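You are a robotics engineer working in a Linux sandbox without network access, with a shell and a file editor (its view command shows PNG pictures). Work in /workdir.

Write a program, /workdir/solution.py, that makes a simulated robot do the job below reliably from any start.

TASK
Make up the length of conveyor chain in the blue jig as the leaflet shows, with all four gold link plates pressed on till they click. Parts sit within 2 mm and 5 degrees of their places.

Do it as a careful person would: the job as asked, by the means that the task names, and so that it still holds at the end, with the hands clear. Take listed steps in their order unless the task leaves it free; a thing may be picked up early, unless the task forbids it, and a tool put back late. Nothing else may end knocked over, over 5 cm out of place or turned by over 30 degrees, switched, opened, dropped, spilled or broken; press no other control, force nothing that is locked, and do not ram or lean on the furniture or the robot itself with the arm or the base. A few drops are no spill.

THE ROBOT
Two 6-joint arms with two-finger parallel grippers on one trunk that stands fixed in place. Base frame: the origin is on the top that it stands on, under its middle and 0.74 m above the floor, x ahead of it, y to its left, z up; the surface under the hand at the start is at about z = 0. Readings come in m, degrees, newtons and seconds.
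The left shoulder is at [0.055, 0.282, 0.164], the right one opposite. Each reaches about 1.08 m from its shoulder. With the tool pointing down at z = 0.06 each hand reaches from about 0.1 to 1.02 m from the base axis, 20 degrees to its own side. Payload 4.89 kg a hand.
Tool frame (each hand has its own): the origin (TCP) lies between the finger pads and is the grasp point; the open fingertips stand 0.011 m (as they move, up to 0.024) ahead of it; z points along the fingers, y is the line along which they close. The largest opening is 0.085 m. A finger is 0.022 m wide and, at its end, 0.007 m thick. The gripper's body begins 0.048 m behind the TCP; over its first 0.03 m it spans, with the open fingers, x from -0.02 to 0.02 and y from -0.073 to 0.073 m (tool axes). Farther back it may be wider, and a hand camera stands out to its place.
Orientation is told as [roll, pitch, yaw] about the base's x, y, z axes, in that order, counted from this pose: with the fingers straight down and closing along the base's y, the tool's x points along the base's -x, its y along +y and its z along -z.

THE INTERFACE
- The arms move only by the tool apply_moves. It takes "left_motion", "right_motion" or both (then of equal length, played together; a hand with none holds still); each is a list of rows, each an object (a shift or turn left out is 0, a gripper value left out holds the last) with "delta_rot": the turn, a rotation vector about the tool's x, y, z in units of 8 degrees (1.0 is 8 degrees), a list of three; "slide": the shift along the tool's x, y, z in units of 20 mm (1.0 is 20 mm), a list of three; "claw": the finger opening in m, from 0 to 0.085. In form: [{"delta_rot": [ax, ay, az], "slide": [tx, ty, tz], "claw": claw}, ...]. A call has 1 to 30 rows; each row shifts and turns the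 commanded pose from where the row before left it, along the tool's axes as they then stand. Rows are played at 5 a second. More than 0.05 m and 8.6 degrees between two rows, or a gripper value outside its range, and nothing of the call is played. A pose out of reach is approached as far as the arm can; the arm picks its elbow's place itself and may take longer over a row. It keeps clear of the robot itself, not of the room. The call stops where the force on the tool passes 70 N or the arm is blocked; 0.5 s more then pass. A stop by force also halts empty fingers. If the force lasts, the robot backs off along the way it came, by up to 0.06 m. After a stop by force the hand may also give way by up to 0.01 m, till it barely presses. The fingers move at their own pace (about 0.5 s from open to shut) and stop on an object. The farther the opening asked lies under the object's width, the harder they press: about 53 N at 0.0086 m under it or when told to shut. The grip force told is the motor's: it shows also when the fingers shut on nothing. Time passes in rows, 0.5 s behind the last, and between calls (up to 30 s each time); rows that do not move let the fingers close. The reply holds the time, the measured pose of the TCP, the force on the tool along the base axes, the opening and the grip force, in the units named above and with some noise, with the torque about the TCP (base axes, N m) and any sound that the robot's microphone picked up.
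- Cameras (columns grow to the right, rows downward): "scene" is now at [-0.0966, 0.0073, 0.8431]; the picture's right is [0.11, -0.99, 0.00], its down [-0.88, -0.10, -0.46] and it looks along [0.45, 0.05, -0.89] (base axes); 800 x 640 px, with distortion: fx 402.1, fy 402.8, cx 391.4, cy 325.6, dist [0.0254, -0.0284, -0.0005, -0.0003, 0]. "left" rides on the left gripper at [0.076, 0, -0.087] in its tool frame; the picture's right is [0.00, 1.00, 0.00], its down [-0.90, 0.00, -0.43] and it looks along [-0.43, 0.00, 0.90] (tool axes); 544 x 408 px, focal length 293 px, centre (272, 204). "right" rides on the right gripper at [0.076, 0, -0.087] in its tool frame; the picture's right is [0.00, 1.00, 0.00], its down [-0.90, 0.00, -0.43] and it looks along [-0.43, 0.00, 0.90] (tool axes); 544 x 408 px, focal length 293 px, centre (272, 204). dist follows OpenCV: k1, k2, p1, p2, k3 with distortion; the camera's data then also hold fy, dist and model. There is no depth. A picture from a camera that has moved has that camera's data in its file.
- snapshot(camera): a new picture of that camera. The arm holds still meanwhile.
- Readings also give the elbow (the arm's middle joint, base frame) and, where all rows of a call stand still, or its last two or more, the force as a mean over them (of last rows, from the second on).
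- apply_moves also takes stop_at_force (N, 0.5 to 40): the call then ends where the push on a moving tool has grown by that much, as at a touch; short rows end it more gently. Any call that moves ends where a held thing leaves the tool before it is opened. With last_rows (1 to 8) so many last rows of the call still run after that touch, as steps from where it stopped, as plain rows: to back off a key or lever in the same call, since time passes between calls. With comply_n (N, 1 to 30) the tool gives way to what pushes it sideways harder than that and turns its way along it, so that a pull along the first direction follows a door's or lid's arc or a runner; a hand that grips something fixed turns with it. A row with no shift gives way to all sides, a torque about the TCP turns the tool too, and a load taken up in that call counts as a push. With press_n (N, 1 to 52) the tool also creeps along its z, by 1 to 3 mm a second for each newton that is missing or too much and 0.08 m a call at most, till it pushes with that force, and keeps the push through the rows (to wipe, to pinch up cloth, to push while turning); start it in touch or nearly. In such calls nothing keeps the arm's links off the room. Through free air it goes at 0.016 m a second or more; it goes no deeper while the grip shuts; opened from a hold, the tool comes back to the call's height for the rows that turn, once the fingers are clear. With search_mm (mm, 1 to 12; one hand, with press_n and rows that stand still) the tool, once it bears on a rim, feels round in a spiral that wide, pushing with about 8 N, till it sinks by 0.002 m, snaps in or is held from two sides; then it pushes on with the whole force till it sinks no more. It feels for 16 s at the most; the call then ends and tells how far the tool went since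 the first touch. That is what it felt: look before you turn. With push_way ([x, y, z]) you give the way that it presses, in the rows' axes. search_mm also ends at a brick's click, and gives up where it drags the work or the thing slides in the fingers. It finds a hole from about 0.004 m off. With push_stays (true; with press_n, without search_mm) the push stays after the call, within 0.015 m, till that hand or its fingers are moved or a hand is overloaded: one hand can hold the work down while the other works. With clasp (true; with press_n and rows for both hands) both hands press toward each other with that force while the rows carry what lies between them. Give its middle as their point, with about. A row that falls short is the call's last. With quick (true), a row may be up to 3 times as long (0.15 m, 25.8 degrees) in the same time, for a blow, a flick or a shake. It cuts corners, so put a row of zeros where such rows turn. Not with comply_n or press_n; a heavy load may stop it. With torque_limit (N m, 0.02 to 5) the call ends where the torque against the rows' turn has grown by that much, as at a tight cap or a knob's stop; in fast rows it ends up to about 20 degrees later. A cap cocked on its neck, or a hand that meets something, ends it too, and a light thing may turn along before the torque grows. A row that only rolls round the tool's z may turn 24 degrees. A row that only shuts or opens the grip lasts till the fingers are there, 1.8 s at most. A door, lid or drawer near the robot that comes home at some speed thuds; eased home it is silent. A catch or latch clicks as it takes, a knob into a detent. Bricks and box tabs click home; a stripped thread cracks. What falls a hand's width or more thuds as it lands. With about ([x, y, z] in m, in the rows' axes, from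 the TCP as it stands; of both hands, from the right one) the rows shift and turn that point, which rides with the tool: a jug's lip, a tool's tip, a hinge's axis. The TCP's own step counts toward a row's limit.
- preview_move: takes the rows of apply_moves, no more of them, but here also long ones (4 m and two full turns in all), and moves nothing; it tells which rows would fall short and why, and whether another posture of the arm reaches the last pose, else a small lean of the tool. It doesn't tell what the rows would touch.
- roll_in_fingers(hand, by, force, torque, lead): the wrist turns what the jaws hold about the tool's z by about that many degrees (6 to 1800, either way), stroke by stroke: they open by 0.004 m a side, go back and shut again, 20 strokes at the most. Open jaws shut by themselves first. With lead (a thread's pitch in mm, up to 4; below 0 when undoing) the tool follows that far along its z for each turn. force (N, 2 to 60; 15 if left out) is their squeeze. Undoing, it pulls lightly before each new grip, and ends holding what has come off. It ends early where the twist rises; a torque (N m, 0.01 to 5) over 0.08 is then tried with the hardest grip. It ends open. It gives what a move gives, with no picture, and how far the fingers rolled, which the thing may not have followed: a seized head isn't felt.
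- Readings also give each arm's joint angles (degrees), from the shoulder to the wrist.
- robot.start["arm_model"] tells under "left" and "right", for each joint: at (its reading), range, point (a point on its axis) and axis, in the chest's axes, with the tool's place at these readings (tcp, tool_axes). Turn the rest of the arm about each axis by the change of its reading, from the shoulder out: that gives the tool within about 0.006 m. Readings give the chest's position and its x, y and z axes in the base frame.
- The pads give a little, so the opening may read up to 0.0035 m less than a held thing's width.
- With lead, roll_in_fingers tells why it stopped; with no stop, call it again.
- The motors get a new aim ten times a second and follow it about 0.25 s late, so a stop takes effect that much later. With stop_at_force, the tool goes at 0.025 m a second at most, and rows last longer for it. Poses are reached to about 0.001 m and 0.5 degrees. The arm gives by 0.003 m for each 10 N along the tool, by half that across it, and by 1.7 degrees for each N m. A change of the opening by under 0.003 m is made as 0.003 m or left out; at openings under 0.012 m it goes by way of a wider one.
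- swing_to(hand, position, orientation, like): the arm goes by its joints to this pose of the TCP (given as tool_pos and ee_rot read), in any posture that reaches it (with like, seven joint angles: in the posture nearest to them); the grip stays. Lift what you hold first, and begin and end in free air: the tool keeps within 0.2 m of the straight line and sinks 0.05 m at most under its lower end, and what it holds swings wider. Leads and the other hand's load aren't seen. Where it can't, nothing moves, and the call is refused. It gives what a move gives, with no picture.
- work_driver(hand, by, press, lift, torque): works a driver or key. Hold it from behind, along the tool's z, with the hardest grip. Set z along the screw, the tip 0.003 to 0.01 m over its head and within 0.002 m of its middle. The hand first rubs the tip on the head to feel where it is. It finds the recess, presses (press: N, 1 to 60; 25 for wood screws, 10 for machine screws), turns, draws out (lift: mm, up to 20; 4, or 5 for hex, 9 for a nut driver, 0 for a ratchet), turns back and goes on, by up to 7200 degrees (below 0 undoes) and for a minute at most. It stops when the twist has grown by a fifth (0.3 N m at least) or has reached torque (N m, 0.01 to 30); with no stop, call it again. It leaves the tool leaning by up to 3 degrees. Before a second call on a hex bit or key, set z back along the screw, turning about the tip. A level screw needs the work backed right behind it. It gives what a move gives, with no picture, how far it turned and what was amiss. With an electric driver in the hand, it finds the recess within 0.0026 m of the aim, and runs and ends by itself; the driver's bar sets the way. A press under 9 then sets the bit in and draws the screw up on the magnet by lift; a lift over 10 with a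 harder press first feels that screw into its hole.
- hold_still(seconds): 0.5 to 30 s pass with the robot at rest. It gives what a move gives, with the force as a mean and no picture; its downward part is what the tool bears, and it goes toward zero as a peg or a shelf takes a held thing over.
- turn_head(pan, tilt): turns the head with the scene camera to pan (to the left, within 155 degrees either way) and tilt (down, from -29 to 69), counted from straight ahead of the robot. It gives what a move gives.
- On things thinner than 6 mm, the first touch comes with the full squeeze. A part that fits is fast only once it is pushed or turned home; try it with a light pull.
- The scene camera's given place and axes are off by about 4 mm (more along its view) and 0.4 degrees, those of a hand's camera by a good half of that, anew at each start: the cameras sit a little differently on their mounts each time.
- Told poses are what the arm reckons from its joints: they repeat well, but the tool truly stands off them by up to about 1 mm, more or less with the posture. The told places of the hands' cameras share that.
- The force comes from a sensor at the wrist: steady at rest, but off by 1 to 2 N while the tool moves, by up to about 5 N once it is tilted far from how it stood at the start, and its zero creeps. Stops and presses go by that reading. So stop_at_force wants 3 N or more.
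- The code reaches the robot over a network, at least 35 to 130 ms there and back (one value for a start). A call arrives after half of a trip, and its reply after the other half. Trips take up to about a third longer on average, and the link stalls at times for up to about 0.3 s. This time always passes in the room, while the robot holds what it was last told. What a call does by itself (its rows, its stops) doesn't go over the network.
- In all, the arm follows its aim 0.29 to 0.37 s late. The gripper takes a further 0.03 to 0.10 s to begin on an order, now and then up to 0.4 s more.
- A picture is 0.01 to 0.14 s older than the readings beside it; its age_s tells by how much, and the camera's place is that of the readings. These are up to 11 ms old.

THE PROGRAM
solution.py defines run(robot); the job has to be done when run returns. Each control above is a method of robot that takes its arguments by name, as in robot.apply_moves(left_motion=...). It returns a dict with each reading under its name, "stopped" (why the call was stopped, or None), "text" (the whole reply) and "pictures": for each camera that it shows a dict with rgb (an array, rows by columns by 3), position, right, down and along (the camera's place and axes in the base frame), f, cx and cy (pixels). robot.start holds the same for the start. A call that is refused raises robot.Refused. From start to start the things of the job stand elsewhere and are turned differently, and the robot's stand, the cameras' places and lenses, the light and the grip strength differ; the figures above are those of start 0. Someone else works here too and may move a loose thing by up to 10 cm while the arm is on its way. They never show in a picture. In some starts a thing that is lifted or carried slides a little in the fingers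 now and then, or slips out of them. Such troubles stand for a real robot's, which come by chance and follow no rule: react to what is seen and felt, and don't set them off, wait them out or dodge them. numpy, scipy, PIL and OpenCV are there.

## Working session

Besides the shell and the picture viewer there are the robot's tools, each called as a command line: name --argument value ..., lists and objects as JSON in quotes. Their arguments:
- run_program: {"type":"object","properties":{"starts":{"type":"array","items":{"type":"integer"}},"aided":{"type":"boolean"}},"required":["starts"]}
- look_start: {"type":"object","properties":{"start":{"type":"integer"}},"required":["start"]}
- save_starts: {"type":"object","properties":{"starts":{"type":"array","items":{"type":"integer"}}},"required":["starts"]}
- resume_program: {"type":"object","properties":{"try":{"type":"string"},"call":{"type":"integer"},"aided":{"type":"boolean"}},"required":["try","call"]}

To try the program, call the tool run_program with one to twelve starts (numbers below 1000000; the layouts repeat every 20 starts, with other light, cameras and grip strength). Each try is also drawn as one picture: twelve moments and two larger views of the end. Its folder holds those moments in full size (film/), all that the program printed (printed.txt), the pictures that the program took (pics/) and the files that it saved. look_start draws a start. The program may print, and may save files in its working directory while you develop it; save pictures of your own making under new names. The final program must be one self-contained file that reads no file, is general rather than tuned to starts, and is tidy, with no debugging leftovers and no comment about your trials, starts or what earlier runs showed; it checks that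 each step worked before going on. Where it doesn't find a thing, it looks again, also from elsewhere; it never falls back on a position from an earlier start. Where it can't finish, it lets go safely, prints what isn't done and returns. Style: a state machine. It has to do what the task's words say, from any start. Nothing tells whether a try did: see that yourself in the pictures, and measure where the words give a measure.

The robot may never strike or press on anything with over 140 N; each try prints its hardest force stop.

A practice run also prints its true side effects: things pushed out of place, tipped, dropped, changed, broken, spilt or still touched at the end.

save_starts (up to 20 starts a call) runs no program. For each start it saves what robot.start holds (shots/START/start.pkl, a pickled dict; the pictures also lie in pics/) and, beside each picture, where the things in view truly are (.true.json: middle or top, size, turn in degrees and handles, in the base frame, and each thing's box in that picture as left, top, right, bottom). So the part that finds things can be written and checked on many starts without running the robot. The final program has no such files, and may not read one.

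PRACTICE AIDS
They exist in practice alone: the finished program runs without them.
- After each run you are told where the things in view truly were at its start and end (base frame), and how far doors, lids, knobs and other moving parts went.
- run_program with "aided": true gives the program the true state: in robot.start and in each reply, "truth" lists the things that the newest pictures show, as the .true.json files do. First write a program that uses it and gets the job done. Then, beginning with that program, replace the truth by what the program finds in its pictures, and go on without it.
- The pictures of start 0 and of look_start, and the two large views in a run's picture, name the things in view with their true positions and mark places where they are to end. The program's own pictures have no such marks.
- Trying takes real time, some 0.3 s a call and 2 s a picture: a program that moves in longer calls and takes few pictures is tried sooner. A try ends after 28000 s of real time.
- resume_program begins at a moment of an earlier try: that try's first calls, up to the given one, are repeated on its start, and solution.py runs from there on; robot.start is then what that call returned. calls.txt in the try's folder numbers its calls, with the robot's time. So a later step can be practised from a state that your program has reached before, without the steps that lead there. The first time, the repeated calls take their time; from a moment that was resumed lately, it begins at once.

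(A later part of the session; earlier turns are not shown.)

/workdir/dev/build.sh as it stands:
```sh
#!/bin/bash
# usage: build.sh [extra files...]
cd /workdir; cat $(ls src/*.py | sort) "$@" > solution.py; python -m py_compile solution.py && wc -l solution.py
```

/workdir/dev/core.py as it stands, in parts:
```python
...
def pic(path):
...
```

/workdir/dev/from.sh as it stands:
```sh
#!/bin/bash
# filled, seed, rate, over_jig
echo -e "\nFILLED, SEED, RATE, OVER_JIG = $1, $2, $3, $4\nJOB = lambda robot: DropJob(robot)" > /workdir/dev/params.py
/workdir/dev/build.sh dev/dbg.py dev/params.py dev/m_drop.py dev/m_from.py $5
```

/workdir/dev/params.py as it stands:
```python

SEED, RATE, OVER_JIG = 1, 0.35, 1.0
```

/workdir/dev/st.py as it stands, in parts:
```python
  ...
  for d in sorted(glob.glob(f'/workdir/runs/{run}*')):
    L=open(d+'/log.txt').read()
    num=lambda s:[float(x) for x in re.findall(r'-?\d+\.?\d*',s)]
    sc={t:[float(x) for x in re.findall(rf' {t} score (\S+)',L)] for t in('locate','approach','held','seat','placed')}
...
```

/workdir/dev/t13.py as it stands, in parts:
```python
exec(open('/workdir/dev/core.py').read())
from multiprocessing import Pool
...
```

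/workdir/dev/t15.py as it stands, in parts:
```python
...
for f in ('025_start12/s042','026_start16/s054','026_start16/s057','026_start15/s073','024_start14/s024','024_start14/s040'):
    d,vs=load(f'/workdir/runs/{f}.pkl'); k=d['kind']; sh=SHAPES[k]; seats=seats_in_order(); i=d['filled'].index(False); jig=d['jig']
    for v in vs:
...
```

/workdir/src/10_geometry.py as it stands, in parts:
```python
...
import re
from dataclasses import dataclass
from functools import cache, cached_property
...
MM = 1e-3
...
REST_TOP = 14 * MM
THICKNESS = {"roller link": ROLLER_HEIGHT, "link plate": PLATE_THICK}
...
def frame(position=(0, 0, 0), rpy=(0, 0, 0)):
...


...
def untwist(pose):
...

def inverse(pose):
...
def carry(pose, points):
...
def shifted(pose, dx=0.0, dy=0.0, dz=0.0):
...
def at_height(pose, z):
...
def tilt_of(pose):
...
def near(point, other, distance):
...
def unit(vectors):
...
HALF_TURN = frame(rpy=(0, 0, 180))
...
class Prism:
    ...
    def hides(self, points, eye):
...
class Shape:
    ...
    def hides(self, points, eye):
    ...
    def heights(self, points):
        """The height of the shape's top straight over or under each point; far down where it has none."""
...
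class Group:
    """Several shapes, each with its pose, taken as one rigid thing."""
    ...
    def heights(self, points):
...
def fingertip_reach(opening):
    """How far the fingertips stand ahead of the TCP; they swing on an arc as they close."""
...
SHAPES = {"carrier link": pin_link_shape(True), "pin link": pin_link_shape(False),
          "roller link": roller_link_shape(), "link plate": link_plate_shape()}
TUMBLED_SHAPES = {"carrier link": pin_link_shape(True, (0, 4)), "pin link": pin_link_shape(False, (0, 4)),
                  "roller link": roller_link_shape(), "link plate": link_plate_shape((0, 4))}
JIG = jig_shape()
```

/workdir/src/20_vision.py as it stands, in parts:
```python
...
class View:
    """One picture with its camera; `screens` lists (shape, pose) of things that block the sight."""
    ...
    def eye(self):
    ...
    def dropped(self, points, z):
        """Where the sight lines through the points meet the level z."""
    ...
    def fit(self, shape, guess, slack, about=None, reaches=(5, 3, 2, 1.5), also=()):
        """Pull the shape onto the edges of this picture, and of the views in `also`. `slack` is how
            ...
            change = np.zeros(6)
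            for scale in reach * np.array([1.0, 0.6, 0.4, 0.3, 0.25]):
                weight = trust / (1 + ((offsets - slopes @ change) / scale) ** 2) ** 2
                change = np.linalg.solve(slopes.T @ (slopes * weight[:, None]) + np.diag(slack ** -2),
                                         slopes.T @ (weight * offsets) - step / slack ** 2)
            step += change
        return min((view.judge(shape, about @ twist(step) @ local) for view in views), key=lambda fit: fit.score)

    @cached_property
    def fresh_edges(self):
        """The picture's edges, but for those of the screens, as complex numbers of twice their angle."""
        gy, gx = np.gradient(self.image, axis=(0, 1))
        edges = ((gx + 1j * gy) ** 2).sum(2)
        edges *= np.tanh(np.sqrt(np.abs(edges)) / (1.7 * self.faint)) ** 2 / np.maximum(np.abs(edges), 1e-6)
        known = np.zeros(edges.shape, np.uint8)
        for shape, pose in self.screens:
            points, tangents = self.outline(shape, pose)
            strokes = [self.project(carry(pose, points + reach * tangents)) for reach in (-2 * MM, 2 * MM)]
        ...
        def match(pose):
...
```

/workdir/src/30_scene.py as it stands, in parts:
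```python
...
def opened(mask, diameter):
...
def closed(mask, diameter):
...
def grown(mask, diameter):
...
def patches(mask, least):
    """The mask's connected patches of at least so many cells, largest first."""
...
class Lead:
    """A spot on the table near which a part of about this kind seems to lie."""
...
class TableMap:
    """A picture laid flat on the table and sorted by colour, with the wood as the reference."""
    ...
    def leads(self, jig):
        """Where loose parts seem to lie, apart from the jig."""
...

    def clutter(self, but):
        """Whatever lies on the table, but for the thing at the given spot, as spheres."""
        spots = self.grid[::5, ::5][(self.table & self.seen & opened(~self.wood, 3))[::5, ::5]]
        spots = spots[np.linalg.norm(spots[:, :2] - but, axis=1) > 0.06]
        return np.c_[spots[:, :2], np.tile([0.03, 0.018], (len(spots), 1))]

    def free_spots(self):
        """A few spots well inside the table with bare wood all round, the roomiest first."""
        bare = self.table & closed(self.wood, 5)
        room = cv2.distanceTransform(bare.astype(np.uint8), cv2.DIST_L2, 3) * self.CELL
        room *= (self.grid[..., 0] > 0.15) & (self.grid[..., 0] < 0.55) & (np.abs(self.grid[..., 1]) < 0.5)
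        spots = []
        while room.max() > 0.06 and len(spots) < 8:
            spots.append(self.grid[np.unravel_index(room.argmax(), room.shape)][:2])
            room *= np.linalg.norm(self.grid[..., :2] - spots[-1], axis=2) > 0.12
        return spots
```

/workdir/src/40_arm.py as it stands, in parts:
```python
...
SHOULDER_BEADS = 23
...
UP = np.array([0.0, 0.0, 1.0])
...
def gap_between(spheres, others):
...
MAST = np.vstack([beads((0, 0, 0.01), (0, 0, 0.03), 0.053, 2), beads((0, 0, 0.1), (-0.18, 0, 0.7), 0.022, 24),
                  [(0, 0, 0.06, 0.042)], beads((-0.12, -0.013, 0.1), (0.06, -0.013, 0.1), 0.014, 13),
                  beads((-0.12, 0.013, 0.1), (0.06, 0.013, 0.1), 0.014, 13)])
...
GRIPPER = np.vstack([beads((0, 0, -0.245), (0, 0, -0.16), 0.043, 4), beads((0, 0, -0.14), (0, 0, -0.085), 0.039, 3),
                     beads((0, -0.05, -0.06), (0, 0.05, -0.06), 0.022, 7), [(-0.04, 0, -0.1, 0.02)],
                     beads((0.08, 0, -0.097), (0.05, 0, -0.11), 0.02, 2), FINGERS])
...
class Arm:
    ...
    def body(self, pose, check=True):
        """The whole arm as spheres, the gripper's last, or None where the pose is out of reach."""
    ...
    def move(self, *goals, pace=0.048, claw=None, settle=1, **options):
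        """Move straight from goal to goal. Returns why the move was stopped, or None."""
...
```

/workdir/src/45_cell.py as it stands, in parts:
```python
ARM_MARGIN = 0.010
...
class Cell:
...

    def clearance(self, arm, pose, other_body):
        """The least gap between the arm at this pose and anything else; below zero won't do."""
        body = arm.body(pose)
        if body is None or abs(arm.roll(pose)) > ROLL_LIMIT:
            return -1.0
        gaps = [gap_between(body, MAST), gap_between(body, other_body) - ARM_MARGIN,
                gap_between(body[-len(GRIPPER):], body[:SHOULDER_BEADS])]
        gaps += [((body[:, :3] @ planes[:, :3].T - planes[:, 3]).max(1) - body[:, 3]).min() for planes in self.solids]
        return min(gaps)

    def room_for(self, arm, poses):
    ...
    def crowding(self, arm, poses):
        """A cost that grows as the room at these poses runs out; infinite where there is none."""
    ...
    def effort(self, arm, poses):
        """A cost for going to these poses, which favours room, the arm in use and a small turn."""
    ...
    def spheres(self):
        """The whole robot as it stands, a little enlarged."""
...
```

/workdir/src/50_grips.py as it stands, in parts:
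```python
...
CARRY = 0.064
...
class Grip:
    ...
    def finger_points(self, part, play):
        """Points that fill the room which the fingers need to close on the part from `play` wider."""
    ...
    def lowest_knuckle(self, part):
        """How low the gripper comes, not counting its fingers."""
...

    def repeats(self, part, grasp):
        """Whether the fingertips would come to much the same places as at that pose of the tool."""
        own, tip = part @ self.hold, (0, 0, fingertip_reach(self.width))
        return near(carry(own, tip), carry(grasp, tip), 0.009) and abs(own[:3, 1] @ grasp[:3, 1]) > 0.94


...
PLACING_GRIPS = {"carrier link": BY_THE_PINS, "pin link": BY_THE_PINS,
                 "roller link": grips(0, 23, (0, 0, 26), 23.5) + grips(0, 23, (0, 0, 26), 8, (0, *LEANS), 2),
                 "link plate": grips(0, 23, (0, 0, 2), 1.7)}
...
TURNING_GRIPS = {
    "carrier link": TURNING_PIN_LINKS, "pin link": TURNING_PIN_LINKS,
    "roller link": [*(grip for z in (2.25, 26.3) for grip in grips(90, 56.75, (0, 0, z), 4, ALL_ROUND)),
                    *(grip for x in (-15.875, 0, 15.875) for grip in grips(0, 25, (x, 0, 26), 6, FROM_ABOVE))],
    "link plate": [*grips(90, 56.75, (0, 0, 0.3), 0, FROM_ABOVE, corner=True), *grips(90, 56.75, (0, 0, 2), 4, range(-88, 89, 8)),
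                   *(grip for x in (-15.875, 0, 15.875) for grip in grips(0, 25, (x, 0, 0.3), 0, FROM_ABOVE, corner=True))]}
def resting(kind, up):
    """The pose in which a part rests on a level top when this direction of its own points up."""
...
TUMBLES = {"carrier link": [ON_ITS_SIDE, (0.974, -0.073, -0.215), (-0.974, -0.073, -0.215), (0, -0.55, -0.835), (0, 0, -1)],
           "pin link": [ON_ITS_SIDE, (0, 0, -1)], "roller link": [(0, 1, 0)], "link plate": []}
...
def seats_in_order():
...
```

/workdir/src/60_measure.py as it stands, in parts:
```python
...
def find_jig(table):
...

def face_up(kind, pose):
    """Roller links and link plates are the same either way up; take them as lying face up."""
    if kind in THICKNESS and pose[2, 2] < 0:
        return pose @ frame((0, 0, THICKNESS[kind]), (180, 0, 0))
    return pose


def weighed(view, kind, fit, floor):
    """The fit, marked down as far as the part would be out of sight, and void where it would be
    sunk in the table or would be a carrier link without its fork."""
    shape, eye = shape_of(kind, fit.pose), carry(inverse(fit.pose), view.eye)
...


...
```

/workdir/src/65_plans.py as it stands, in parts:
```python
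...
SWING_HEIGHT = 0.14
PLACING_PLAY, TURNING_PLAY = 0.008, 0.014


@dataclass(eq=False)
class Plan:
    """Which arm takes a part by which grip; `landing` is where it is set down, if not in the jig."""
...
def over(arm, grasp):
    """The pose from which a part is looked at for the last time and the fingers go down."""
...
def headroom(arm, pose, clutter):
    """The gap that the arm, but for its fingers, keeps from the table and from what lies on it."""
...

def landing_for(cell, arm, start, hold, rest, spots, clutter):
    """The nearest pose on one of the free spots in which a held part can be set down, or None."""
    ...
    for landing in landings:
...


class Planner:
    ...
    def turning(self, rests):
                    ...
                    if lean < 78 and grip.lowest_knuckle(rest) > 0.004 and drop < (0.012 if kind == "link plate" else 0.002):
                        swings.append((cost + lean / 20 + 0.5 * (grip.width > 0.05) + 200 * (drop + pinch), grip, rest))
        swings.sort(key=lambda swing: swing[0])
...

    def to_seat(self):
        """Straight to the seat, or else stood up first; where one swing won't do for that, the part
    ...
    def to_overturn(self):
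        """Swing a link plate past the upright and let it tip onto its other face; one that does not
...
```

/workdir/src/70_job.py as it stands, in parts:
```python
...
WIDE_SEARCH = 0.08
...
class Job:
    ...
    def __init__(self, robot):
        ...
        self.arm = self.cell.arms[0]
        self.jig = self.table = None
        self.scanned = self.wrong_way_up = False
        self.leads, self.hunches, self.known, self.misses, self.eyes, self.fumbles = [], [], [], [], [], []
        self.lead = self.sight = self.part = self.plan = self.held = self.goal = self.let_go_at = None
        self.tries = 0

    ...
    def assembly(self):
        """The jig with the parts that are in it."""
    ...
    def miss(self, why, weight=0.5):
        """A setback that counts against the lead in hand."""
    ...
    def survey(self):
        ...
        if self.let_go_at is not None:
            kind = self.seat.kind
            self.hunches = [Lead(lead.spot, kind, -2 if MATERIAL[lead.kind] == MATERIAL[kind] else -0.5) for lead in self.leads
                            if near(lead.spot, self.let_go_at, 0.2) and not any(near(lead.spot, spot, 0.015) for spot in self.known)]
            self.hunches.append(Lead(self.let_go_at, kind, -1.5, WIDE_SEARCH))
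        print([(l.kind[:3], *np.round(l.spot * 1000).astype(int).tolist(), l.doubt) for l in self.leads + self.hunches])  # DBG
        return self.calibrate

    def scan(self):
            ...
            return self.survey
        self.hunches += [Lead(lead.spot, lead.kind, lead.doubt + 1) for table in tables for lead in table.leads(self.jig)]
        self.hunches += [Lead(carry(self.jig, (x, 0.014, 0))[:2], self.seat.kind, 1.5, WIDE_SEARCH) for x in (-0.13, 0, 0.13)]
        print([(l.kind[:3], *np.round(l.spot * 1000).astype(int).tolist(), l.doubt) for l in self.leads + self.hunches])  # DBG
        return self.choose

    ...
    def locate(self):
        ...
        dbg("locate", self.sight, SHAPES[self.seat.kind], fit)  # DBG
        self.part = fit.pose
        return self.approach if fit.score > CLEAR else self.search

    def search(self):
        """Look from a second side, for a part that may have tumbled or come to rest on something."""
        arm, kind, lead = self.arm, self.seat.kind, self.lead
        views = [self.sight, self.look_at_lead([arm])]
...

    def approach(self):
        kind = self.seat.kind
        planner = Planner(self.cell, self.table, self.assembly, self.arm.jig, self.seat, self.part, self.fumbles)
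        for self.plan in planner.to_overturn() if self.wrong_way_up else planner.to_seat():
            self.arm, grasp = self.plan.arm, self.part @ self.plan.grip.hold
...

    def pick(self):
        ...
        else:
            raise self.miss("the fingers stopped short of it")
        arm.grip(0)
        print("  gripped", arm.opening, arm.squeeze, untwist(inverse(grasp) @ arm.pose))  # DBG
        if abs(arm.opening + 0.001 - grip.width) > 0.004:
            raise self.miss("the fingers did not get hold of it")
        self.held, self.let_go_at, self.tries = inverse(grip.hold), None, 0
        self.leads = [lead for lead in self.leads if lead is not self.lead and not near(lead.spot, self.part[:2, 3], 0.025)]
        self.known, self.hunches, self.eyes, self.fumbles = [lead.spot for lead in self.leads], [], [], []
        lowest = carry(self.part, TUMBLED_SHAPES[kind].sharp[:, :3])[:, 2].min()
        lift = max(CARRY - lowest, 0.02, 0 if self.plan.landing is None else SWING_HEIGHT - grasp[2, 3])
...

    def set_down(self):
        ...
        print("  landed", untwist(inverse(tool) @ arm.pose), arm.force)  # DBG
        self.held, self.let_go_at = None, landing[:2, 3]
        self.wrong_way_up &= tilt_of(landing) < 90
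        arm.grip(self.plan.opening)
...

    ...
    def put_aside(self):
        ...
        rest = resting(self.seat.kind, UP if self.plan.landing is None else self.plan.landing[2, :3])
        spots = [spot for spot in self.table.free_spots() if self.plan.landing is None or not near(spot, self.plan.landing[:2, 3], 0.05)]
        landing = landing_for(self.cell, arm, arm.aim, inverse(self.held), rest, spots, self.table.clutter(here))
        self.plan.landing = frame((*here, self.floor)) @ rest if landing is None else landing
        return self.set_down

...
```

View /workdir/dev/a.png

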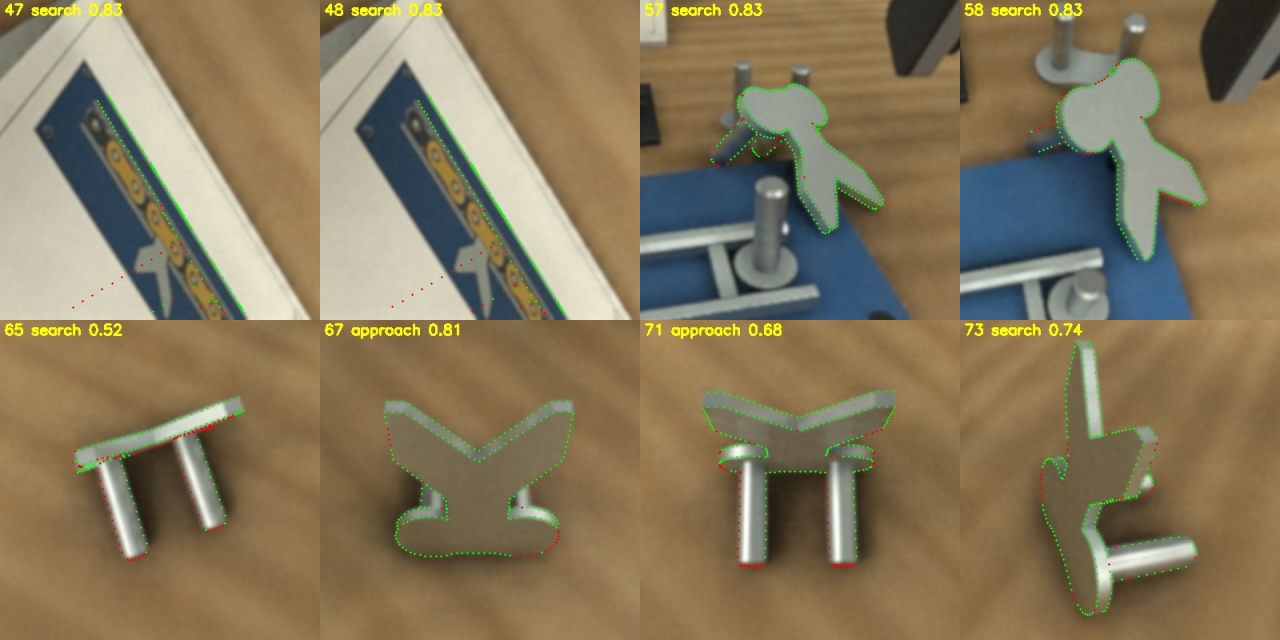

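```bash
cd /workdir; cp -r src dev/src_bak1; python - <<'EOF'
def sub(p,a,b):
    s=open(p).read(); assert s.count(a)==1,(p,a,s.count(a)); open(p,'w').write(s.replace(a,b))
def between(p,a,b,new):
    s=open(p).read(); i=s.index(a); j=s.index(b,i) if b else len(s); open(p,'w').write(s[:i]+new+s[j:])

# grips that the part itself is in the way of
sub('src/50_grips.py','''    def repeats(self''','''    def admits(self, shape):
        """Whether the rest of the part keeps out of the way of the pads and of the knuckles behind them."""
        x, y, z = carry(inverse(self.hold), shape.sharp[:, :3]).T
        back = fingertip_reach(self.width) - z
        on_pads = (np.abs(x) < 0.011) & (back > 0) & (np.abs(y) > self.width / 2 + 0.0015)
        return not (on_pads | (np.abs(x) < 0.022) & (back > 0.042)).any()

    def repeats(self''')

between('src/65_plans.py','def landing_for(',None,'''def landings(cell, arm, start, hold, rest, spots, clutter):
    """The poses on the free spots in which a held part can be set down, nearest first."""
    poses = [frame((*spot, arm.jig[2, 3]), (0, 0, turn)) @ rest for spot in spots for turn in range(0, 360, 45)]
    for pose in sorted(poses, key=lambda pose: np.linalg.norm(untwist(inverse(start) @ pose @ hold) * (1, 1, 1, 3, 3, 3))):
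        tool = pose @ hold
        if headroom(arm, tool, clutter) > 0.004 and cell.crowding(arm, [tool, at_height(tool, SWING_HEIGHT)]) < 0.2:
            yield pose


@dataclass(eq=False)
class Planner:
    """The ways to take one part as it lies, leaving out the grasps that have failed before."""
    cell: Cell
    table: TableMap
    assembly: Group
    jig: np.ndarray
    seat: Seat
    part: np.ndarray
    wrong_way_up: bool
    fumbles: list

    def __post_init__(self):
        self.kind, self.up = self.seat.kind, self.part[2, :3]
        self.clutter = self.table.clutter(self.part[:2, 3])
        self.prospects = {}

    def plans(self):
        """Straight to the seat, or else a step toward that, or else just out into the open."""
        steady = max([UP, *TUMBLES[self.kind]], key=lambda up: up @ self.up)
        detours = [(2 * DETOUR, resting(self.kind, steady)), (3 * DETOUR, resting(self.kind, self.up))]
        return chain(self.placing(), islice(self.turning(self.steps() + detours), 16))

    def steps(self):
        """The rests (cost, pose) that are a step forward: upright or, where one swing won't do for that,
        on its side. A link plate that lies flat the wrong way up is swung past the upright, to tip over."""
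        if self.wrong_way_up:
            flat = self.part[2, 3] < 0.004 and tilt_of(self.part) < 5
            return [((140 - tilt) / 6, resting(self.kind, frame(rpy=(0, tilt, turn))[:3, 2]))
                    for tilt in range(106, 137, 5) for turn in range(0, 360, 90) if flat]
        sides = [side for side in TUMBLES[self.kind][:1] if side @ self.up < 0.8]
        return [(0, resting(self.kind, UP))] + [(DETOUR, resting(self.kind, side)) for side in sides]

    def leads_on(self, landing):
        """Whether a step forward can be made from this landing."""
        key = landing.tobytes()
        if key not in self.prospects:
            after = replace(self, part=landing, fumbles=[])
            self.prospects[key] = any(after.turning(after.steps(), ROOMY))
        return self.prospects[key]

    def usable(self, grip, play):
        """Whether the fingers get past the table, the jig and what is in it."""
        if any(grip.repeats(self.part, grasp) for grasp in self.fumbles):
            return False
        points = carry(inverse(self.jig), grip.finger_points(self.part, play))
        return (points[:, 2] - np.maximum(self.assembly.heights(points), 0)).min() > -0.0015

    def placing(self):
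        """Ways to take an upright part straight to its seat."""
        plans = []
        for grip, arm in product(PLACING_GRIPS[self.kind], self.cell.arms):
            grasp = self.part @ grip.hold
            if tilt_of(self.part) < 35 and not self.wrong_way_up and self.usable(grip, PLACING_PLAY):
                cost = grip.cost + self.cell.effort(arm, [over(arm, grasp), grasp, shifted(grasp, dz=CARRY)])
                cost += min(self.cell.crowding(arm, [pose @ grip.hold]) for pose in self.seat.poses(arm.jig))
                plans.append(Plan(cost + 3 * (headroom(arm, grasp, self.clutter) < 0.002), arm, grip))
        return sorted((plan for plan in plans if plan.cost < np.inf), key=lambda plan: plan.cost)

    def swings(self, rests):
        """The grips that suit both the part as it lies and one of the rests, as (cost, grip, rest)."""
        part, floor = self.part, self.jig[2, 3]
        for grip in TURNING_GRIPS[self.kind]:
            if (grip.lowest_knuckle(part) > floor + 0.004 and tilt_of(part @ grip.hold) > 110
                    and grip.admits(TUMBLED_SHAPES[self.kind]) and self.usable(grip, TURNING_PLAY)):
                pinch = max(floor + 0.002 - grip.finger_points(part, TURNING_PLAY)[:, 2].min(), 0)
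                for cost, rest in rests:
                    lean = 180 - min(tilt_of(part @ grip.hold), tilt_of(rest @ grip.hold))
                    drop = max(-grip.finger_points(rest, TURNING_PLAY)[:, 2].min(), 0)
                    if lean < 78 and grip.lowest_knuckle(rest) > 0.004 and drop < (0.012 if self.kind == "link plate" else 0.002):
                        yield cost + min(lean / 20 + 0.5 * (grip.width > 0.05) + 200 * (drop + pinch), DETOUR - 6), grip, rest

    def turning(self, rests, crowdings=ROOMY + TIGHT):
        """Ways to take the part and set it down in the open in one of the rests: the hand leans one
        way to take it and the other way to set it down."""
        swings, spots = sorted(self.swings(rests), key=lambda swing: swing[0]), self.table.free_spots
        for (least, most), (cost, grip, rest), arm in product(crowdings, swings, self.cell.arms):
            grasp = self.part @ grip.hold
            if headroom(arm, grasp, self.clutter) > 0.004 and least <= self.cell.crowding(arm, [over(arm, grasp), grasp]) < most:
                for landing in landings(self.cell, arm, grasp, grip.hold, rest, spots, self.clutter):
                    if cost < DETOUR or self.leads_on(landing):
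                        yield Plan(cost, arm, grip, landing)
                        break
''')
sub('src/65_plans.py','''cost + min(lean / 20 + 0.5 * (grip.width > 0.05) + 200 * (drop + pinch), DETOUR - 6), grip''','''cost + lean / 20 + 0.5 * (grip.width > 0.05) + 200 * (drop + pinch), grip''')
sub('src/65_plans.py','PLACING_PLAY, TURNING_PLAY = 0.008, 0.014\n','PLACING_PLAY, TURNING_PLAY = 0.008, 0.014\nDETOUR = 20\nROOMY, TIGHT = ((0, 2),), ((2, np.inf),)\n')
sub('src/10_geometry.py','from dataclasses import dataclass','from dataclasses import dataclass, replace')
sub('src/30_scene.py','    def free_spots(self):','    @cached_property\n    def free_spots(self):')
sub('src/30_scene.py','''    def clutter(self, but):''','''    def newcomers(self, before, assembly, jig):
        """The spots where something has come to lie since the map `before`, but for the parts in their seats."""
        change = np.abs(self.brightness - before.brightness) + np.abs(self.warmth - before.warmth)
        fresh = (change > 0.4) & self.table & self.seen & before.seen & ~self.wood & ~grown(before.gold & ~self.gold, 7)
        seated, back = np.zeros_like(fresh), inverse(jig)
        for shape, pose, _ in assembly.members[1:]:
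            own = inverse(pose) @ back
            round_it = np.linalg.norm(self.grid - (jig @ pose)[:3, 3], axis=2) < 0.1
            seated[round_it] |= shape.hides(carry(own, self.grid[round_it]), carry(own, self.view.eye))
        return [self.view.dropped(self.grid[patch], 0.016)[:, :2].mean(0)
                for patch in patches(closed(opened(fresh & ~grown(seated, 7), 3), 9), 25)]

    def clutter(self, but):''')
between('src/60_measure.py','def face_up(','def weighed(','''def facing(kind, pose, way=UP):
    """Of the poses in which a part looks the same, the one with its top most nearly this way."""
    if kind in THICKNESS and pose[:3, 2] @ way < 0:
        pose = pose @ frame((0, 0, THICKNESS[kind]), (180, 0, 0))
    return pose @ HALF_TURN if kind != "carrier link" and pose[2, 1] < -0.1 else pose


''')
s=open('src/60_measure.py').read().replace('face_up(','facing('); open('src/60_measure.py','w').write(s)

J='src/70_job.py'
sub(J,'self.leads, self.hunches, self.known, self.misses, self.eyes, self.fumbles = [], [], [], [], [], []','self.leads, self.hunches, self.misses, self.eyes, self.fumbles = [], [], [], [], []')
sub(J,'self.jig = self.table = None','self.jig = self.table = self.table_before = None')
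sub(J,'self.goal = self.let_go_at = None','self.goal = self.let_go_at = self.came_from = None')
between(J,"            kind = self.seat.kind\n            self.hunches = [Lead(lead.spot, kind, -2","        print([(l.kind",'''            self.hunches = [Lead(spot, self.seat.kind, np.linalg.norm(spot - self.let_go_at) * 4 - 2.5, 0.045)
                            for spot in self.table.newcomers(self.table_before, self.assembly, self.jig)]
            self.hunches.append(Lead(self.let_go_at, self.seat.kind, -1.5, WIDE_SEARCH))
''')
sub(J,'''        self.hunches += [Lead(lead.spot, lead.kind, lead.doubt + 1) for table in tables for lead in table.leads(self.jig)]
''','''        self.hunches += [Lead(lead.spot, lead.kind, lead.doubt + 1) for table in tables for lead in table.leads(self.jig)
                         if self.cell.gap_to_solids(np.array([(*lead.spot, 0.02, 0.04)])) > 0]
''')
sub('src/45_cell.py','''        gaps = [gap_between(body, MAST), gap_between(body, other_body) - ARM_MARGIN,
                gap_between(body[-len(GRIPPER):], body[:SHOULDER_BEADS])]
        gaps += [((body[:, :3] @ planes[:, :3].T - planes[:, 3]).max(1) - body[:, 3]).min() for planes in self.solids]
        return min(gaps)
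''','''        return min(gap_between(body, MAST), gap_between(body, other_body) - ARM_MARGIN,
                   gap_between(body[-len(GRIPPER):], body[:SHOULDER_BEADS]), self.gap_to_solids(body))
''')
sub('src/45_cell.py','''    def clearance(self''','''    def gap_to_solids(self, spheres):
        return min((((spheres[:, :3] @ planes[:, :3].T - planes[:, 3]).max(1) - spheres[:, 3]).min()
                    for planes in self.solids), default=np.inf)

    def clearance(self''')
sub(J,'''        """Look from a second side, for a part that may have tumbled or come to rest on something."""''','''        """Look from a second side, for a part that may have tumbled or come to rest on something.
        Where top and bottom look alike, it is taken to have toppled away from where it came from."""''')
sub(J,'''        self.part = fit.pose
        for seat in seats:''','''        away = 0 * UP if self.came_from is None else unit((carry(fit.pose, 0.014 * UP) - self.came_from) * (1, 1, 0))
        self.part = facing(kind, fit.pose, UP + 0.7 * away)
        for seat in seats:''')
sub(J,'''        planner = Planner(self.cell, self.table, self.assembly, self.arm.jig, self.seat, self.part, self.fumbles)
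        for self.plan in planner.to_overturn() if self.wrong_way_up else planner.to_seat():''','''        planner = Planner(self.cell, self.table, self.assembly, self.arm.jig, self.seat, self.part, self.wrong_way_up, self.fumbles)
        for self.plan in planner.plans():''')
sub(J,'''        self.known, self.hunches, self.eyes, self.fumbles = [lead.spot for lead in self.leads], [], [], []
''','''        self.table_before, self.came_from = self.table, self.part[:3, 3]
        self.hunches, self.eyes, self.fumbles = [], [], []
''')
sub(J,'''        self.held, self.let_go_at = None, landing[:2, 3]
''','''        self.held, self.let_go_at, self.came_from = None, landing[:2, 3], carry(landing, -0.1 * UP)
''')
sub(J,'''        spots = [spot for spot in self.table.free_spots() if self.plan.landing is None or not near(spot, self.plan.landing[:2, 3], 0.05)]
        landing = landing_for(self.cell, arm, arm.aim, inverse(self.held), rest, spots, self.table.clutter(here))
        self.plan.landing = frame((*here, self.floor)) @ rest if landing is None else landing
''','''        spots = [spot for spot in self.table.free_spots if self.plan.landing is None or not near(spot, self.plan.landing[:2, 3], 0.05)]
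        self.plan.landing = next(landings(self.cell, arm, arm.aim, inverse(self.held), rest, spots, self.table.clutter(here)),
                                 frame((*here, self.floor)) @ rest)
''')
sub('dev/m_drop.py','free_spots()','free_spots')
EOF
cat > dev/t16.py <<'EOF'
exec(open('/workdir/dev/core.py').read())
import re
ims=[]
class FA:  # parked arms
    pass
for run in sys.argv[1:]:
    d='/workdir/runs/'+run; L=open(d+'/log.txt').read().split('\n'); fs=sorted(glob.glob(d+'/pics/*scene.png'))[1:]
    k=-1; before=None; lost=None; T={}
    def tm(k):
        if k not in T: T[k]=TableMap(View(pic(fs[k])),MAST)
        return T[k]
    for i,l in enumerate(L):
        if 'gripped' in l and float(l.split()[1])>.005: before=k
        if l.startswith('LOST'): lost=[float(x) for x in re.findall(r'-?\d+\.?\d*',l)][:2]
        m=re.match(r'\[.*\] survey (.*)',l)
        if m:
            k+=1
            if lost:
                seats=seats_in_order(); n=[str(s) for s in seats].index(m[1]); jig=find_jig(tm(0)).pose
                asm=Group([(JIG,np.eye(4))]+[(SHAPES[s.kind],s.pose(np.eye(4))) for s in seats[:n]])
                nc=tm(k).newcomers(tm(before),asm,jig)
                nxt=next(x for x in L[i:] if 'truth' in x or 'approach score' in x)
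                print(run,m[1],lost,[tuple((x/MM).round().astype(int).tolist()) for x in nc],re.sub(r'.*(truth|at) ','',nxt)[:70]); lost=None
EOF
python dev/t16.py 027_start1 027_start6 027_start11 027_start15 026_start40 025_start8 025_start9 025_start12 020_start0 020_start5
```

```text
027_start1 pin link 1 [319.4, 168.8] [(383, 204)] [([0.386, 0.203, 0.014], 93.0, 122)] fit mid [385.99 202.87  14.31]
027_start6 carrier link 2 [360.1, -18.0] [(357, -37)] [([0.359, -0.043, 0.032], 179.0, 0)] fit mid [358.85 -42.5   31.46]
027_start6 roller link 5 [351.0, 38.0] [(359, 55)] [([0.311, 0.103, 0.03], 91.0, 0), ([0.351, 0.042, 0.029], 91.0, 6), ([
027_start6 link plate 3 [267.0, 84.0] [(360, 55), (252, 85)] [([0.311, 0.072, 0.047], 90.0, 0), ([0.263, 0.086, 0.011], 25.0, 21)] 
027_start6 link plate 4 [281.6, 213.1] [(259, 214), (283, 100)] [([0.261, 0.215, 0.011], 137.0, 22)] fit mid [261.79 214.69   9.44]
027_start11 carrier link 1 [316.3, 25.1] [(347, 20), (481, 145)] [([0.34, 0.023, 0.029], 33.0, 16)] fit mid [339.69  23.36  30.06]
027_start11 pin link 1 [253.6, -9.3] [(271, -14), (329, 36)] [([0.257, -0.01, 0.039], -5.0, 0)] fit mid [256.58 -10.35  38.8 ]
027_start11 roller link 3 [227.5, -156.4] [(128, -137), (263, -672), (151, -722), (245, -7), (303, -11)] [([0.123, -0.135, 0.012], -176.0, 90)] fit mid [ 123.36 -135.64   12.7
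027_start11 link plate 3 [322.0, 47.8] [(340, 55), (248, -659)] [([0.26, 0.035, 0.047], -90.0, 0), ([0.26, -0.029, 0.047], -90.0, 0), 
027_start15 carrier link 1 [307.3, -87.2] [(322, -185)] [([0.319, -0.18, 0.011], -57.0, 145)] fit mid [ 358.15 -186.82   19.48
026_start40 roller link 1 [215.7, 150.4] [] [216.55 149.92  -0.31] yaw 6.8 tilt 0.1 [ 0.21 -0.31 -0.09  0.02 -0.  
026_start40 link plate 1 [395.6, 148.8] [(418, 158), (480, 174)] [424.53 151.07  -0.22] yaw 30.1 tilt 0.0 [ 0.01 -0.09  0.01 -0.   -0.0
025_start8 roller link 3 [256.8, 93.1] [(197, 132)] [195.61 134.47  -1.13] yaw 88.3 tilt 0.0 [ 0.02 -0.01 -0.1  -0.01  0.0
025_start9 pin link 2 [401.1, -248.6] [] [ 401.83 -248.25    0.29] yaw 102.0 tilt 0.0 [-0.29  0.06 -0.03 -0.01 
025_start12 link plate 2 [449.9, -56.6] [(455, -194), (464, -129), (460, -65), (435, -164), (432, -106), (424, 0)] [450.51 -57.24  14.64] yaw 3.2 tilt 0.0 [ 0.01 -0.07  0.14  0.   -0.01
020_start0 carrier link 1 [405.6, -319.4] [(450, -426)] [ 261.09 -321.51    0.16] yaw 175.2 tilt 0.1 [-0.17 -0.13 -0.01 -0.07 
020_start0 carrier link 2 [304.3, -532.8] [(427, -452), (485, 168), (492, 38), (486, -20), (309, 169)] [ 290.25 -382.45   28.35] yaw 133.1 tilt 101.9 [ 0.05  0.69  0.33  0.3
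020_start0 pin link 1 [433.7, 304.3] [] [384.84 306.14  13.43] yaw -155.1 tilt 105.2 [ 0.25  0.2   0.35 -0.26 
020_start0 pin link 2 [118.2, -199.7] [] [ 115.8  -199.57    0.16] yaw 70.3 tilt 0.0 [ 0.17  0.16  0.02  0.01 -
020_start0 pin link 2 [349.2, -317.1] [] [ 359.62 -416.29   12.14] yaw -71.2 tilt 102.2 [ 0.08 -0.14 -0.71  0.0
020_start0 roller link 1 [505.2, 365.2] [(344, -89)] [507.94 392.8    0.04] yaw 138.0 tilt 0.0 [-0.12 -0.07 -0.05 -0.01 -0.
020_start0 roller link 2 [344.8, -331.1] [] [ 301.3  -390.92   11.32] yaw -179.8 tilt 90.0 [-0.04  0.11  0.07  0.1
020_start0 roller link 2 [436.3, -283.0] [(482, -42), (255, 258), (299, -387), (220, 140), (617, 278), (348, 416), (184, -61), (119, -209), (198, 56), (324, -109), (493, 83), (492, 25), (493, 141), (338, -39), (339, 38), (337, 91)] [ 435.76 -283.17   -0.  ] yaw 0.0 tilt 0.0 [ 0.24 -0.37  0.02  0.    0
020_start0 roller link 3 [551.7, -458.9] [] [ 545.38 -541.13   11.1 ] yaw -164.1 tilt 90.0 [-0.33  0.07  0.    0.1
020_start0 roller link 4 [534.2, 504.3] [] [535.8  484.13  -0.06] yaw 91.2 tilt 0.0 [-0.04  0.13 -0.17  0.01  0.0
020_start0 roller link 5 [517.8, 318.7] [] [469.39 286.95  11.65] yaw -13.1 tilt 89.9 [-0.52 -0.17 -0.15  0.02 -0
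020_start0 link plate 1 [339.2, 425.3] [] [368.43 427.66   0.13] yaw 162.1 tilt 0.0 [-0.1  -0.24 -0.03  0.   -0.
020_start0 link plate 2 [406.5, -434.5] [(347, -430)] [ 431.95 -449.73   -0.22] yaw 39.0 tilt 0.0 [ 0.04  0.18 -0.06 -0.    
020_start0 link plate 3 [329.3, -325.1] [(304, -388)] [ 315.44 -301.78   -0.17] yaw 153.0 tilt 0.0 [-0.27 -0.11  0.03  0.   
020_start0 link plate 4 [489.0, 322.6] [(536, 473)] [508.14 318.81  -0.18] yaw 7.5 tilt 0.0 [ 0.28  0.21 -0.04 -0.    0.01
020_start5 carrier link 1 [321.0, 342.0] [(187, 364), (240, 261)] [ 313.26 -450.65    0.07] yaw 133.1 tilt 0.0 [ 0.07 -0.48  0.04  0.   
```

```bash
cd /workdir; python - <<'EOF'
import cv2,glob,numpy as np
fs=sorted(glob.glob('runs/025_start12/pics/*scene.png'))[1:]; print(fs)
ims=[cv2.resize(cv2.imread(f)[190:370,280:540],None,fx=2,fy=2,interpolation=cv2.INTER_CUBIC) for f in fs]
cv2.imwrite('dev/a.png',np.hstack(ims))
EOF
```

```text
['runs/025_start12/pics/012_scene.png', 'runs/025_start12/pics/216_scene.png', 'runs/025_start12/pics/393_scene.png']
```

View /workdir/dev/a.png

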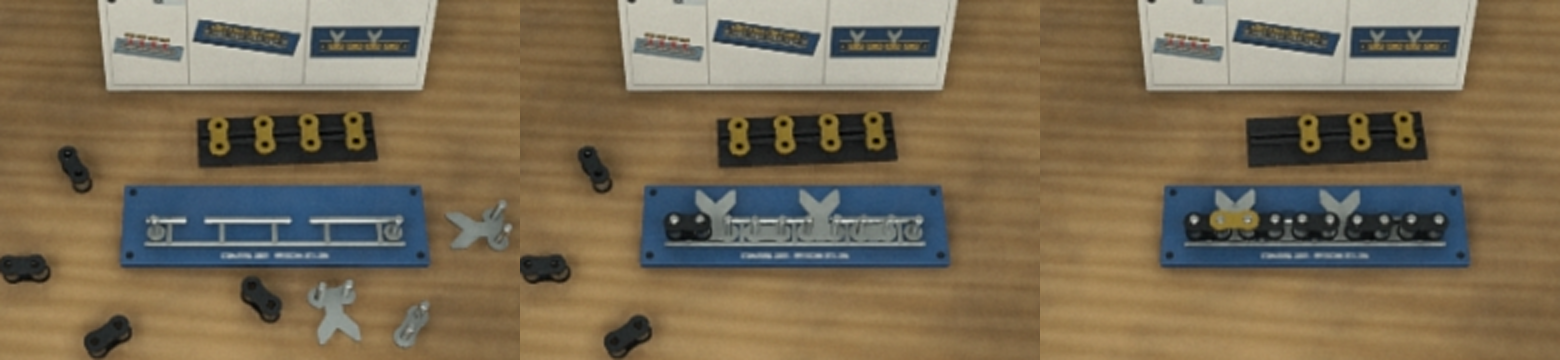

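```bash
cd /workdir; for r in 025_start12 025_start6 026_start17 026_start18 026_start19; do echo $r; sed -n '/locate link plate 1/,$p' runs/$r/log.txt | grep -E "locate score|approach score|gripped|LOST|  grip " | cut -c1-100 | awk '/locate score/{printf "\n  %s %s %s %s", $8,$9,$10,$11} /gripped/{printf " | %s", $0} /LOST/{printf " LOST"} /  grip /{printf " %s", $3}'; echo; done
```

```text
025_start12

  [446.81 7.18 14.44] yaw right |   gripped 0.022 46.8 [ 0.34  0.48  0.29  0.01 -0.    0.09]
  [449.6 -56.99 14.51] yaw right |   gripped 0.0216 46.5 [-0.46  0.85  0.31  0.41  0.   -0.11] LOST
  [450.49 -57.17 14.49] yaw right |   gripped 0.0216 44.7 [-0.11  0.14  0.61  0.    0.02 -0.03]
  [ 453.21 -119.44 14.53] right |   gripped 0.0216 46.4 [-0.47  0.27  0.48  0.01 -0.11 -0.11]
  [ 457.07 -181.89 14.44] right |   gripped 0.022 46.7 [0.14 0.39 0.39 0.   0.1  0.01]
025_start6

  [502.51 80.44 13.92] yaw left |   gripped 0.022 46.3 [ 0.38  0.12 -0.22 -0.   -0.1  -0.19]
  [494.06 14.91 13.87] yaw left |   gripped 0.022 46.1 [ 0.12  0.4  -0.39  0.09 -0.1   0.14]
  [485.2 -50.65 13.93] yaw left |   gripped 0.0231 46.1 [-0.56  0.08 -0.39  0.09 -0.1   0.17]
  [ 476.68 -115.08 13.91] left |   gripped 0.022 45.4 [ 0.42 -0.58 -0.19 -0.01 -0.01  0.14]
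026_start17

  [451. 160.24 14.17] yaw right |   gripped 0.0217 53.1 [-0.02  0.05  0.06  0.01  0.01  0.11]
  [452.27 109.92 14.13] yaw right |   gripped 0.0217 53.3 [-0.06  0.68  0.17  0.01 -0.19  0.18]
  [454.53 -3.63 14.07] yaw right |   gripped 0.0217 53.0 [-0.38 -0.01 -0.02  0.   -0.2   0.23]
  [453.84 60.83 14.13] yaw right |   gripped 0.0217 52.7 [0.23 0.33 0.31 0.   0.11 0.15]
026_start18

  [478. 12.13 14.21] yaw right |   gripped 0.0217 52.5 [-0.28 -0.08  0.4  -0.01 -0.11 -0.05]
  [471.11 -46.57 14.2 ] right |   gripped 0.0217 52.5 [-0.22 -0.63  0.11  0.01 -0.1   0.2 ]
  [ 464.17 -104.19 14.2 right |   gripped 0.0217 53.1 [-0.35  0.13  0.4  -0.09  0.01 -0.02]
  [487.31 75.34 14.16] yaw right |   gripped 0.0217 52.8 [-0.51  0.67  0.45  0.01 -0.09 -0.07]
026_start19

  [470.65 61.92 13.8 ] left |   gripped 0.0221 47.3 [ 0.44 -0.41  0.27 -0.01 -0.    0.05]
  [477.46 4.56 13.71] yaw left |   gripped 0.0216 47.8 [-0.32 -0.48 -0.05 -0.   -0.1  -0.26]
  [483.83 -49.47 13.81] yaw left |   gripped 0.0216 48.0 [-0.63  0.03 -0.02 -0.01  0.21  0.03]
  [ 490.54 -106.71 13.77] left |   gripped 0.0221 47.5 [ 0.48  0.1  -0.11  0.1   0.1  -0.3 ]
```

```bash
cd /workdir; python - <<'EOF'
def sub(p,a,b):
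    s=open(p).read(); assert s.count(a)==1,(p,a,s.count(a)); open(p,'w').write(s.replace(a,b))
J='src/70_job.py'
sub(J,'''            raise self.miss("the fingers stopped short of it")
''','''            raise self.miss("the fingers stopped short of it")
        print("  low", untwist(inverse(grasp) @ arm.pose)[:3], arm.force)  # DBG
        if last < 0 and self.part[2, 3] > REST_TOP / 2:
            arm.move(shifted(arm.aim, dz=0.0012))  # off the plate rest, so that the closing fingers do not drag it
        print("  low", untwist(inverse(grasp) @ arm.pose)[:3], arm.force)  # DBG
''')
EOF
dev/from.sh 9 1 0 0; grep -n "snapshot\|preview" runs/025_start6/calls.txt | awk -F: '{print $2}' | sed -n '95,125p' | tr '\n' ';'; grep "locate link plate 1" -B3 runs/025_start6/log.txt | cut -c1-100; ls runs/025_start6/pics | grep png | sed -n '48,56p' | tr '\n' ' '
```

```text
1905 solution.py
322 479.3 s preview_move;324 481.4 s snapshot;325 481.8 s preview_move;327 484.5 s snapshot;335 495.9 s preview_move;337 499.0 s snapshot;356 522.0 s preview_move;358 524.2 s snapshot;359 524.5 s preview_move;361 527.5 s snapshot;369 538.8 s preview_move;371 541.9 s snapshot;391 566.3 s preview_move;393 568.2 s snapshot;394 568.6 s preview_move;396 571.7 s snapshot;404 583.1 s preview_move;406 586.2 s snapshot;427 612.1 s preview_move;  #63 seat score 0.66 n 642 at [310.42  40.18  -0.39] yaw -90.0 tilt 0.1 
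  seat off [-0.41  0.32 -0.04 -0.05 -0.07 -0.  ]
  #64 placed score 0.66 n 123 at [310.37 -86.82  15.56] yaw -90.2 tilt 0.2 [ 0.03  0.02 -0.27  0.15 
[433.0] locate link plate 1
299_left.png 310_left.png 324_left.png 327_left.png 330_left.png 341_left.png 365_left.png 368_left.png 378_left.png 
```

```bash
cd /workdir; grep snapshot runs/025_start6/calls.txt | tail -14 | head -4 | tr '\n' ';'; grep snapshot runs/026_start17/calls.txt | tail -14 | head -4 | tr '\n' ';'
```

```text
272 412.7 s snapshot;285 433.1 s snapshot;288 436.2 s snapshot;291 439.2 s snapshot;273 420.8 s snapshot;282 435.2 s snapshot;285 438.4 s snapshot;288 442.1 s snapshot;
```

resume_program --try "025_start6" --call 285

```text
start 6: the program ran to its end; ended at 837 s after 224 calls; force stops 0; side effects: none; picture: runs/028_start6/film.png
truly, at the start (base frame, m): roller link middle [0.415, 0.251, 0.014], turned 5.0 degrees; roller link middle [0.317, 0.293, 0.014], turned -26.0 degrees; roller link middle [0.602, 0.339, 0.014], turned 35.0 degrees; roller link middle [0.464, 0.364, 0.014], turned 135.0 degrees; carrier link middle [0.191, 0.049, 0.02], turned -31.0 degrees; pin link middle [0.411, -0.329, 0.02], turned -95.0 degrees; carrier link middle [0.438, -0.21, 0.02], turned -62.0 degrees; pin link middle [0.375, -0.429, 0.02], turned -156.0 degrees; link plate middle [0.502, 0.081, 0.016], turned -8.0 degrees; link plate middle [0.495, 0.023, 0.016], turned -8.0 degrees; link plate middle [0.487, -0.034, 0.016], turned -8.0 degrees; link plate middle [0.479, -0.092, 0.016], turned -8.0 degrees; leaflet middle [0.671, -0.009, 0.133], turned -94.0 degrees; plate rest middle [0.491, -0.006, 0.007], turned -98.0 degrees
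truly, at the end (base frame, m): roller link middle [0.31, 0.104, 0.03], turned 90.0 degrees; roller link middle [0.31, 0.167, 0.03], turned 90.0 degrees; roller link middle [0.31, -0.024, 0.03], turned -89.0 degrees; roller link middle [0.31, -0.087, 0.03], turned 89.0 degrees; roller link middle [0.31, 0.04, 0.03], turned 90.0 degrees; carrier link middle [0.333, 0.135, 0.032], turned -90.0 degrees; pin link middle [0.31, 0.072, 0.032], turned -90.0 degrees; carrier link middle [0.333, 0.008, 0.032], turned -90.0 degrees; pin link middle [0.311, -0.055, 0.032], turned -90.0 degrees; link plate middle [0.31, 0.136, 0.047], turned -90.0 degrees; link plate middle [0.31, 0.008, 0.047], turned 90.0 degrees; link plate middle [0.31, 0.072, 0.047], turned 90.0 degrees; link plate middle [0.311, -0.055, 0.047], turned 90.0 degrees
link plate 2: the fingers did not get hold of it
The chain is made up, with all four plates clicked on.

[]
```

```bash
cd /workdir; r=$(ls runs | tail -1); echo $r; grep -E "locate score|gripped|LOST|  low|held score|pressed" runs/$r/log.txt | cut -c1-130
```

```text
028_start6
  #11 locate score 0.98 n 116 at [502.77  80.49  14.33] yaw 172.2 tilt 0.0 
  low [ 0.05 -0.93  1.1 ] [-0.3 -0.7  3. ]
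  low [ 0.05 -0.93  1.1 ] [-0.5 -0.5  1.5]
  gripped 0.022 46.3 [ 0.35 -0.97  0.4  -0.    0.02  0.1 ]
  #13 held score 0.89 n 98 at [310.43 134.81  64.28] yaw 89.8 tilt 0.4 [-0.04  0.03 -0.05 -0.03 -0.28  0.02]
  pressed [1] [-0.48 -0.48 -0.28  0.1  -0.05  0.12] [-6.2 -9.3 39.1] 0.0128 15.600000000000016
  #15 locate score 0.98 n 116 at [494.83  22.88  14.35] yaw -7.9 tilt 0.0 
  low [0.99 0.39 0.97] [-0.3 -0.4  1.5]
  low [1.19 0.36 0.07] [-0.2 -0.1  1.5]
  gripped 0.0 33.2 [ 0.65  0.84 -3.33 -0.09  0.09 -0.08]
  #17 locate score 0.98 n 116 at [488.68 -28.41  14.27] yaw 172.2 tilt 0.0 
  low [-0.   -0.05  1.11] [-0.3 -0.7  3.8]
  low [-0.   -0.05  1.11] [-0.1 -0.3  1.5]
  gripped 0.022 45.6 [0.14 0.24 0.21 0.01 0.21 0.06]
  #19 held score 0.85 n 99 at [310.12  71.84  63.9 ] yaw -90.3 tilt 0.5 [ 0.16 -0.05 -0.13  0.01  0.37 -0.08]
  pressed [2] [-0.77 -0.56 -0.29  0.14  0.28 -0.38] [-3.9 -7.  27.9] 0.0121 11.000000000000023
  #21 locate score 0.97 n 116 at [496.57  37.47  14.31] yaw 174.4 tilt 0.0 
  low [0.07 0.01 1.  ] [-0.9 -1.1  3.4]
  low [0.07 0.01 1.  ] [-0.1 -0.5  1.3]
  gripped 0.022 46.1 [ 0.56 -0.04  0.3   0.11 -0.18 -0.03]
  #23 held score 0.86 n 98 at [309.7    8.73  63.37] yaw -90.3 tilt 0.6 [ 0.19 -0.03  0.04 -0.02 -0.19  0.03]
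  pressed [3] [-0.64 -0.29 -0.04  0.03 -0.    0.18] [-4.2 -4.5 21.9] 0.0121 7.400000000000004
  #25 locate score 0.98 n 116 at [479.6  -98.8   14.33] yaw 172.1 tilt 0.0 
  low [-0.02  0.3   1.04] [-0.8 -0.8  3.8]
  low [-0.02  0.3   0.94] [ 0.1 -0.4  1.7]
  gripped 0.0216 46.0 [ 0.08  0.28  0.04  0.2  -0.1   0.01]
  #27 held score 0.84 n 96 at [310.2  -55.08  62.13] yaw -90.1 tilt 0.2 [ 0.09 -0.04 -0.09  0.02  0.09 -0.03]
  pressed [4] [-0.41 -0.21 -0.05  0.11  0.24  0.04] [-6.1 -5.3 31.1] 0.0123 10.400000000000006
```

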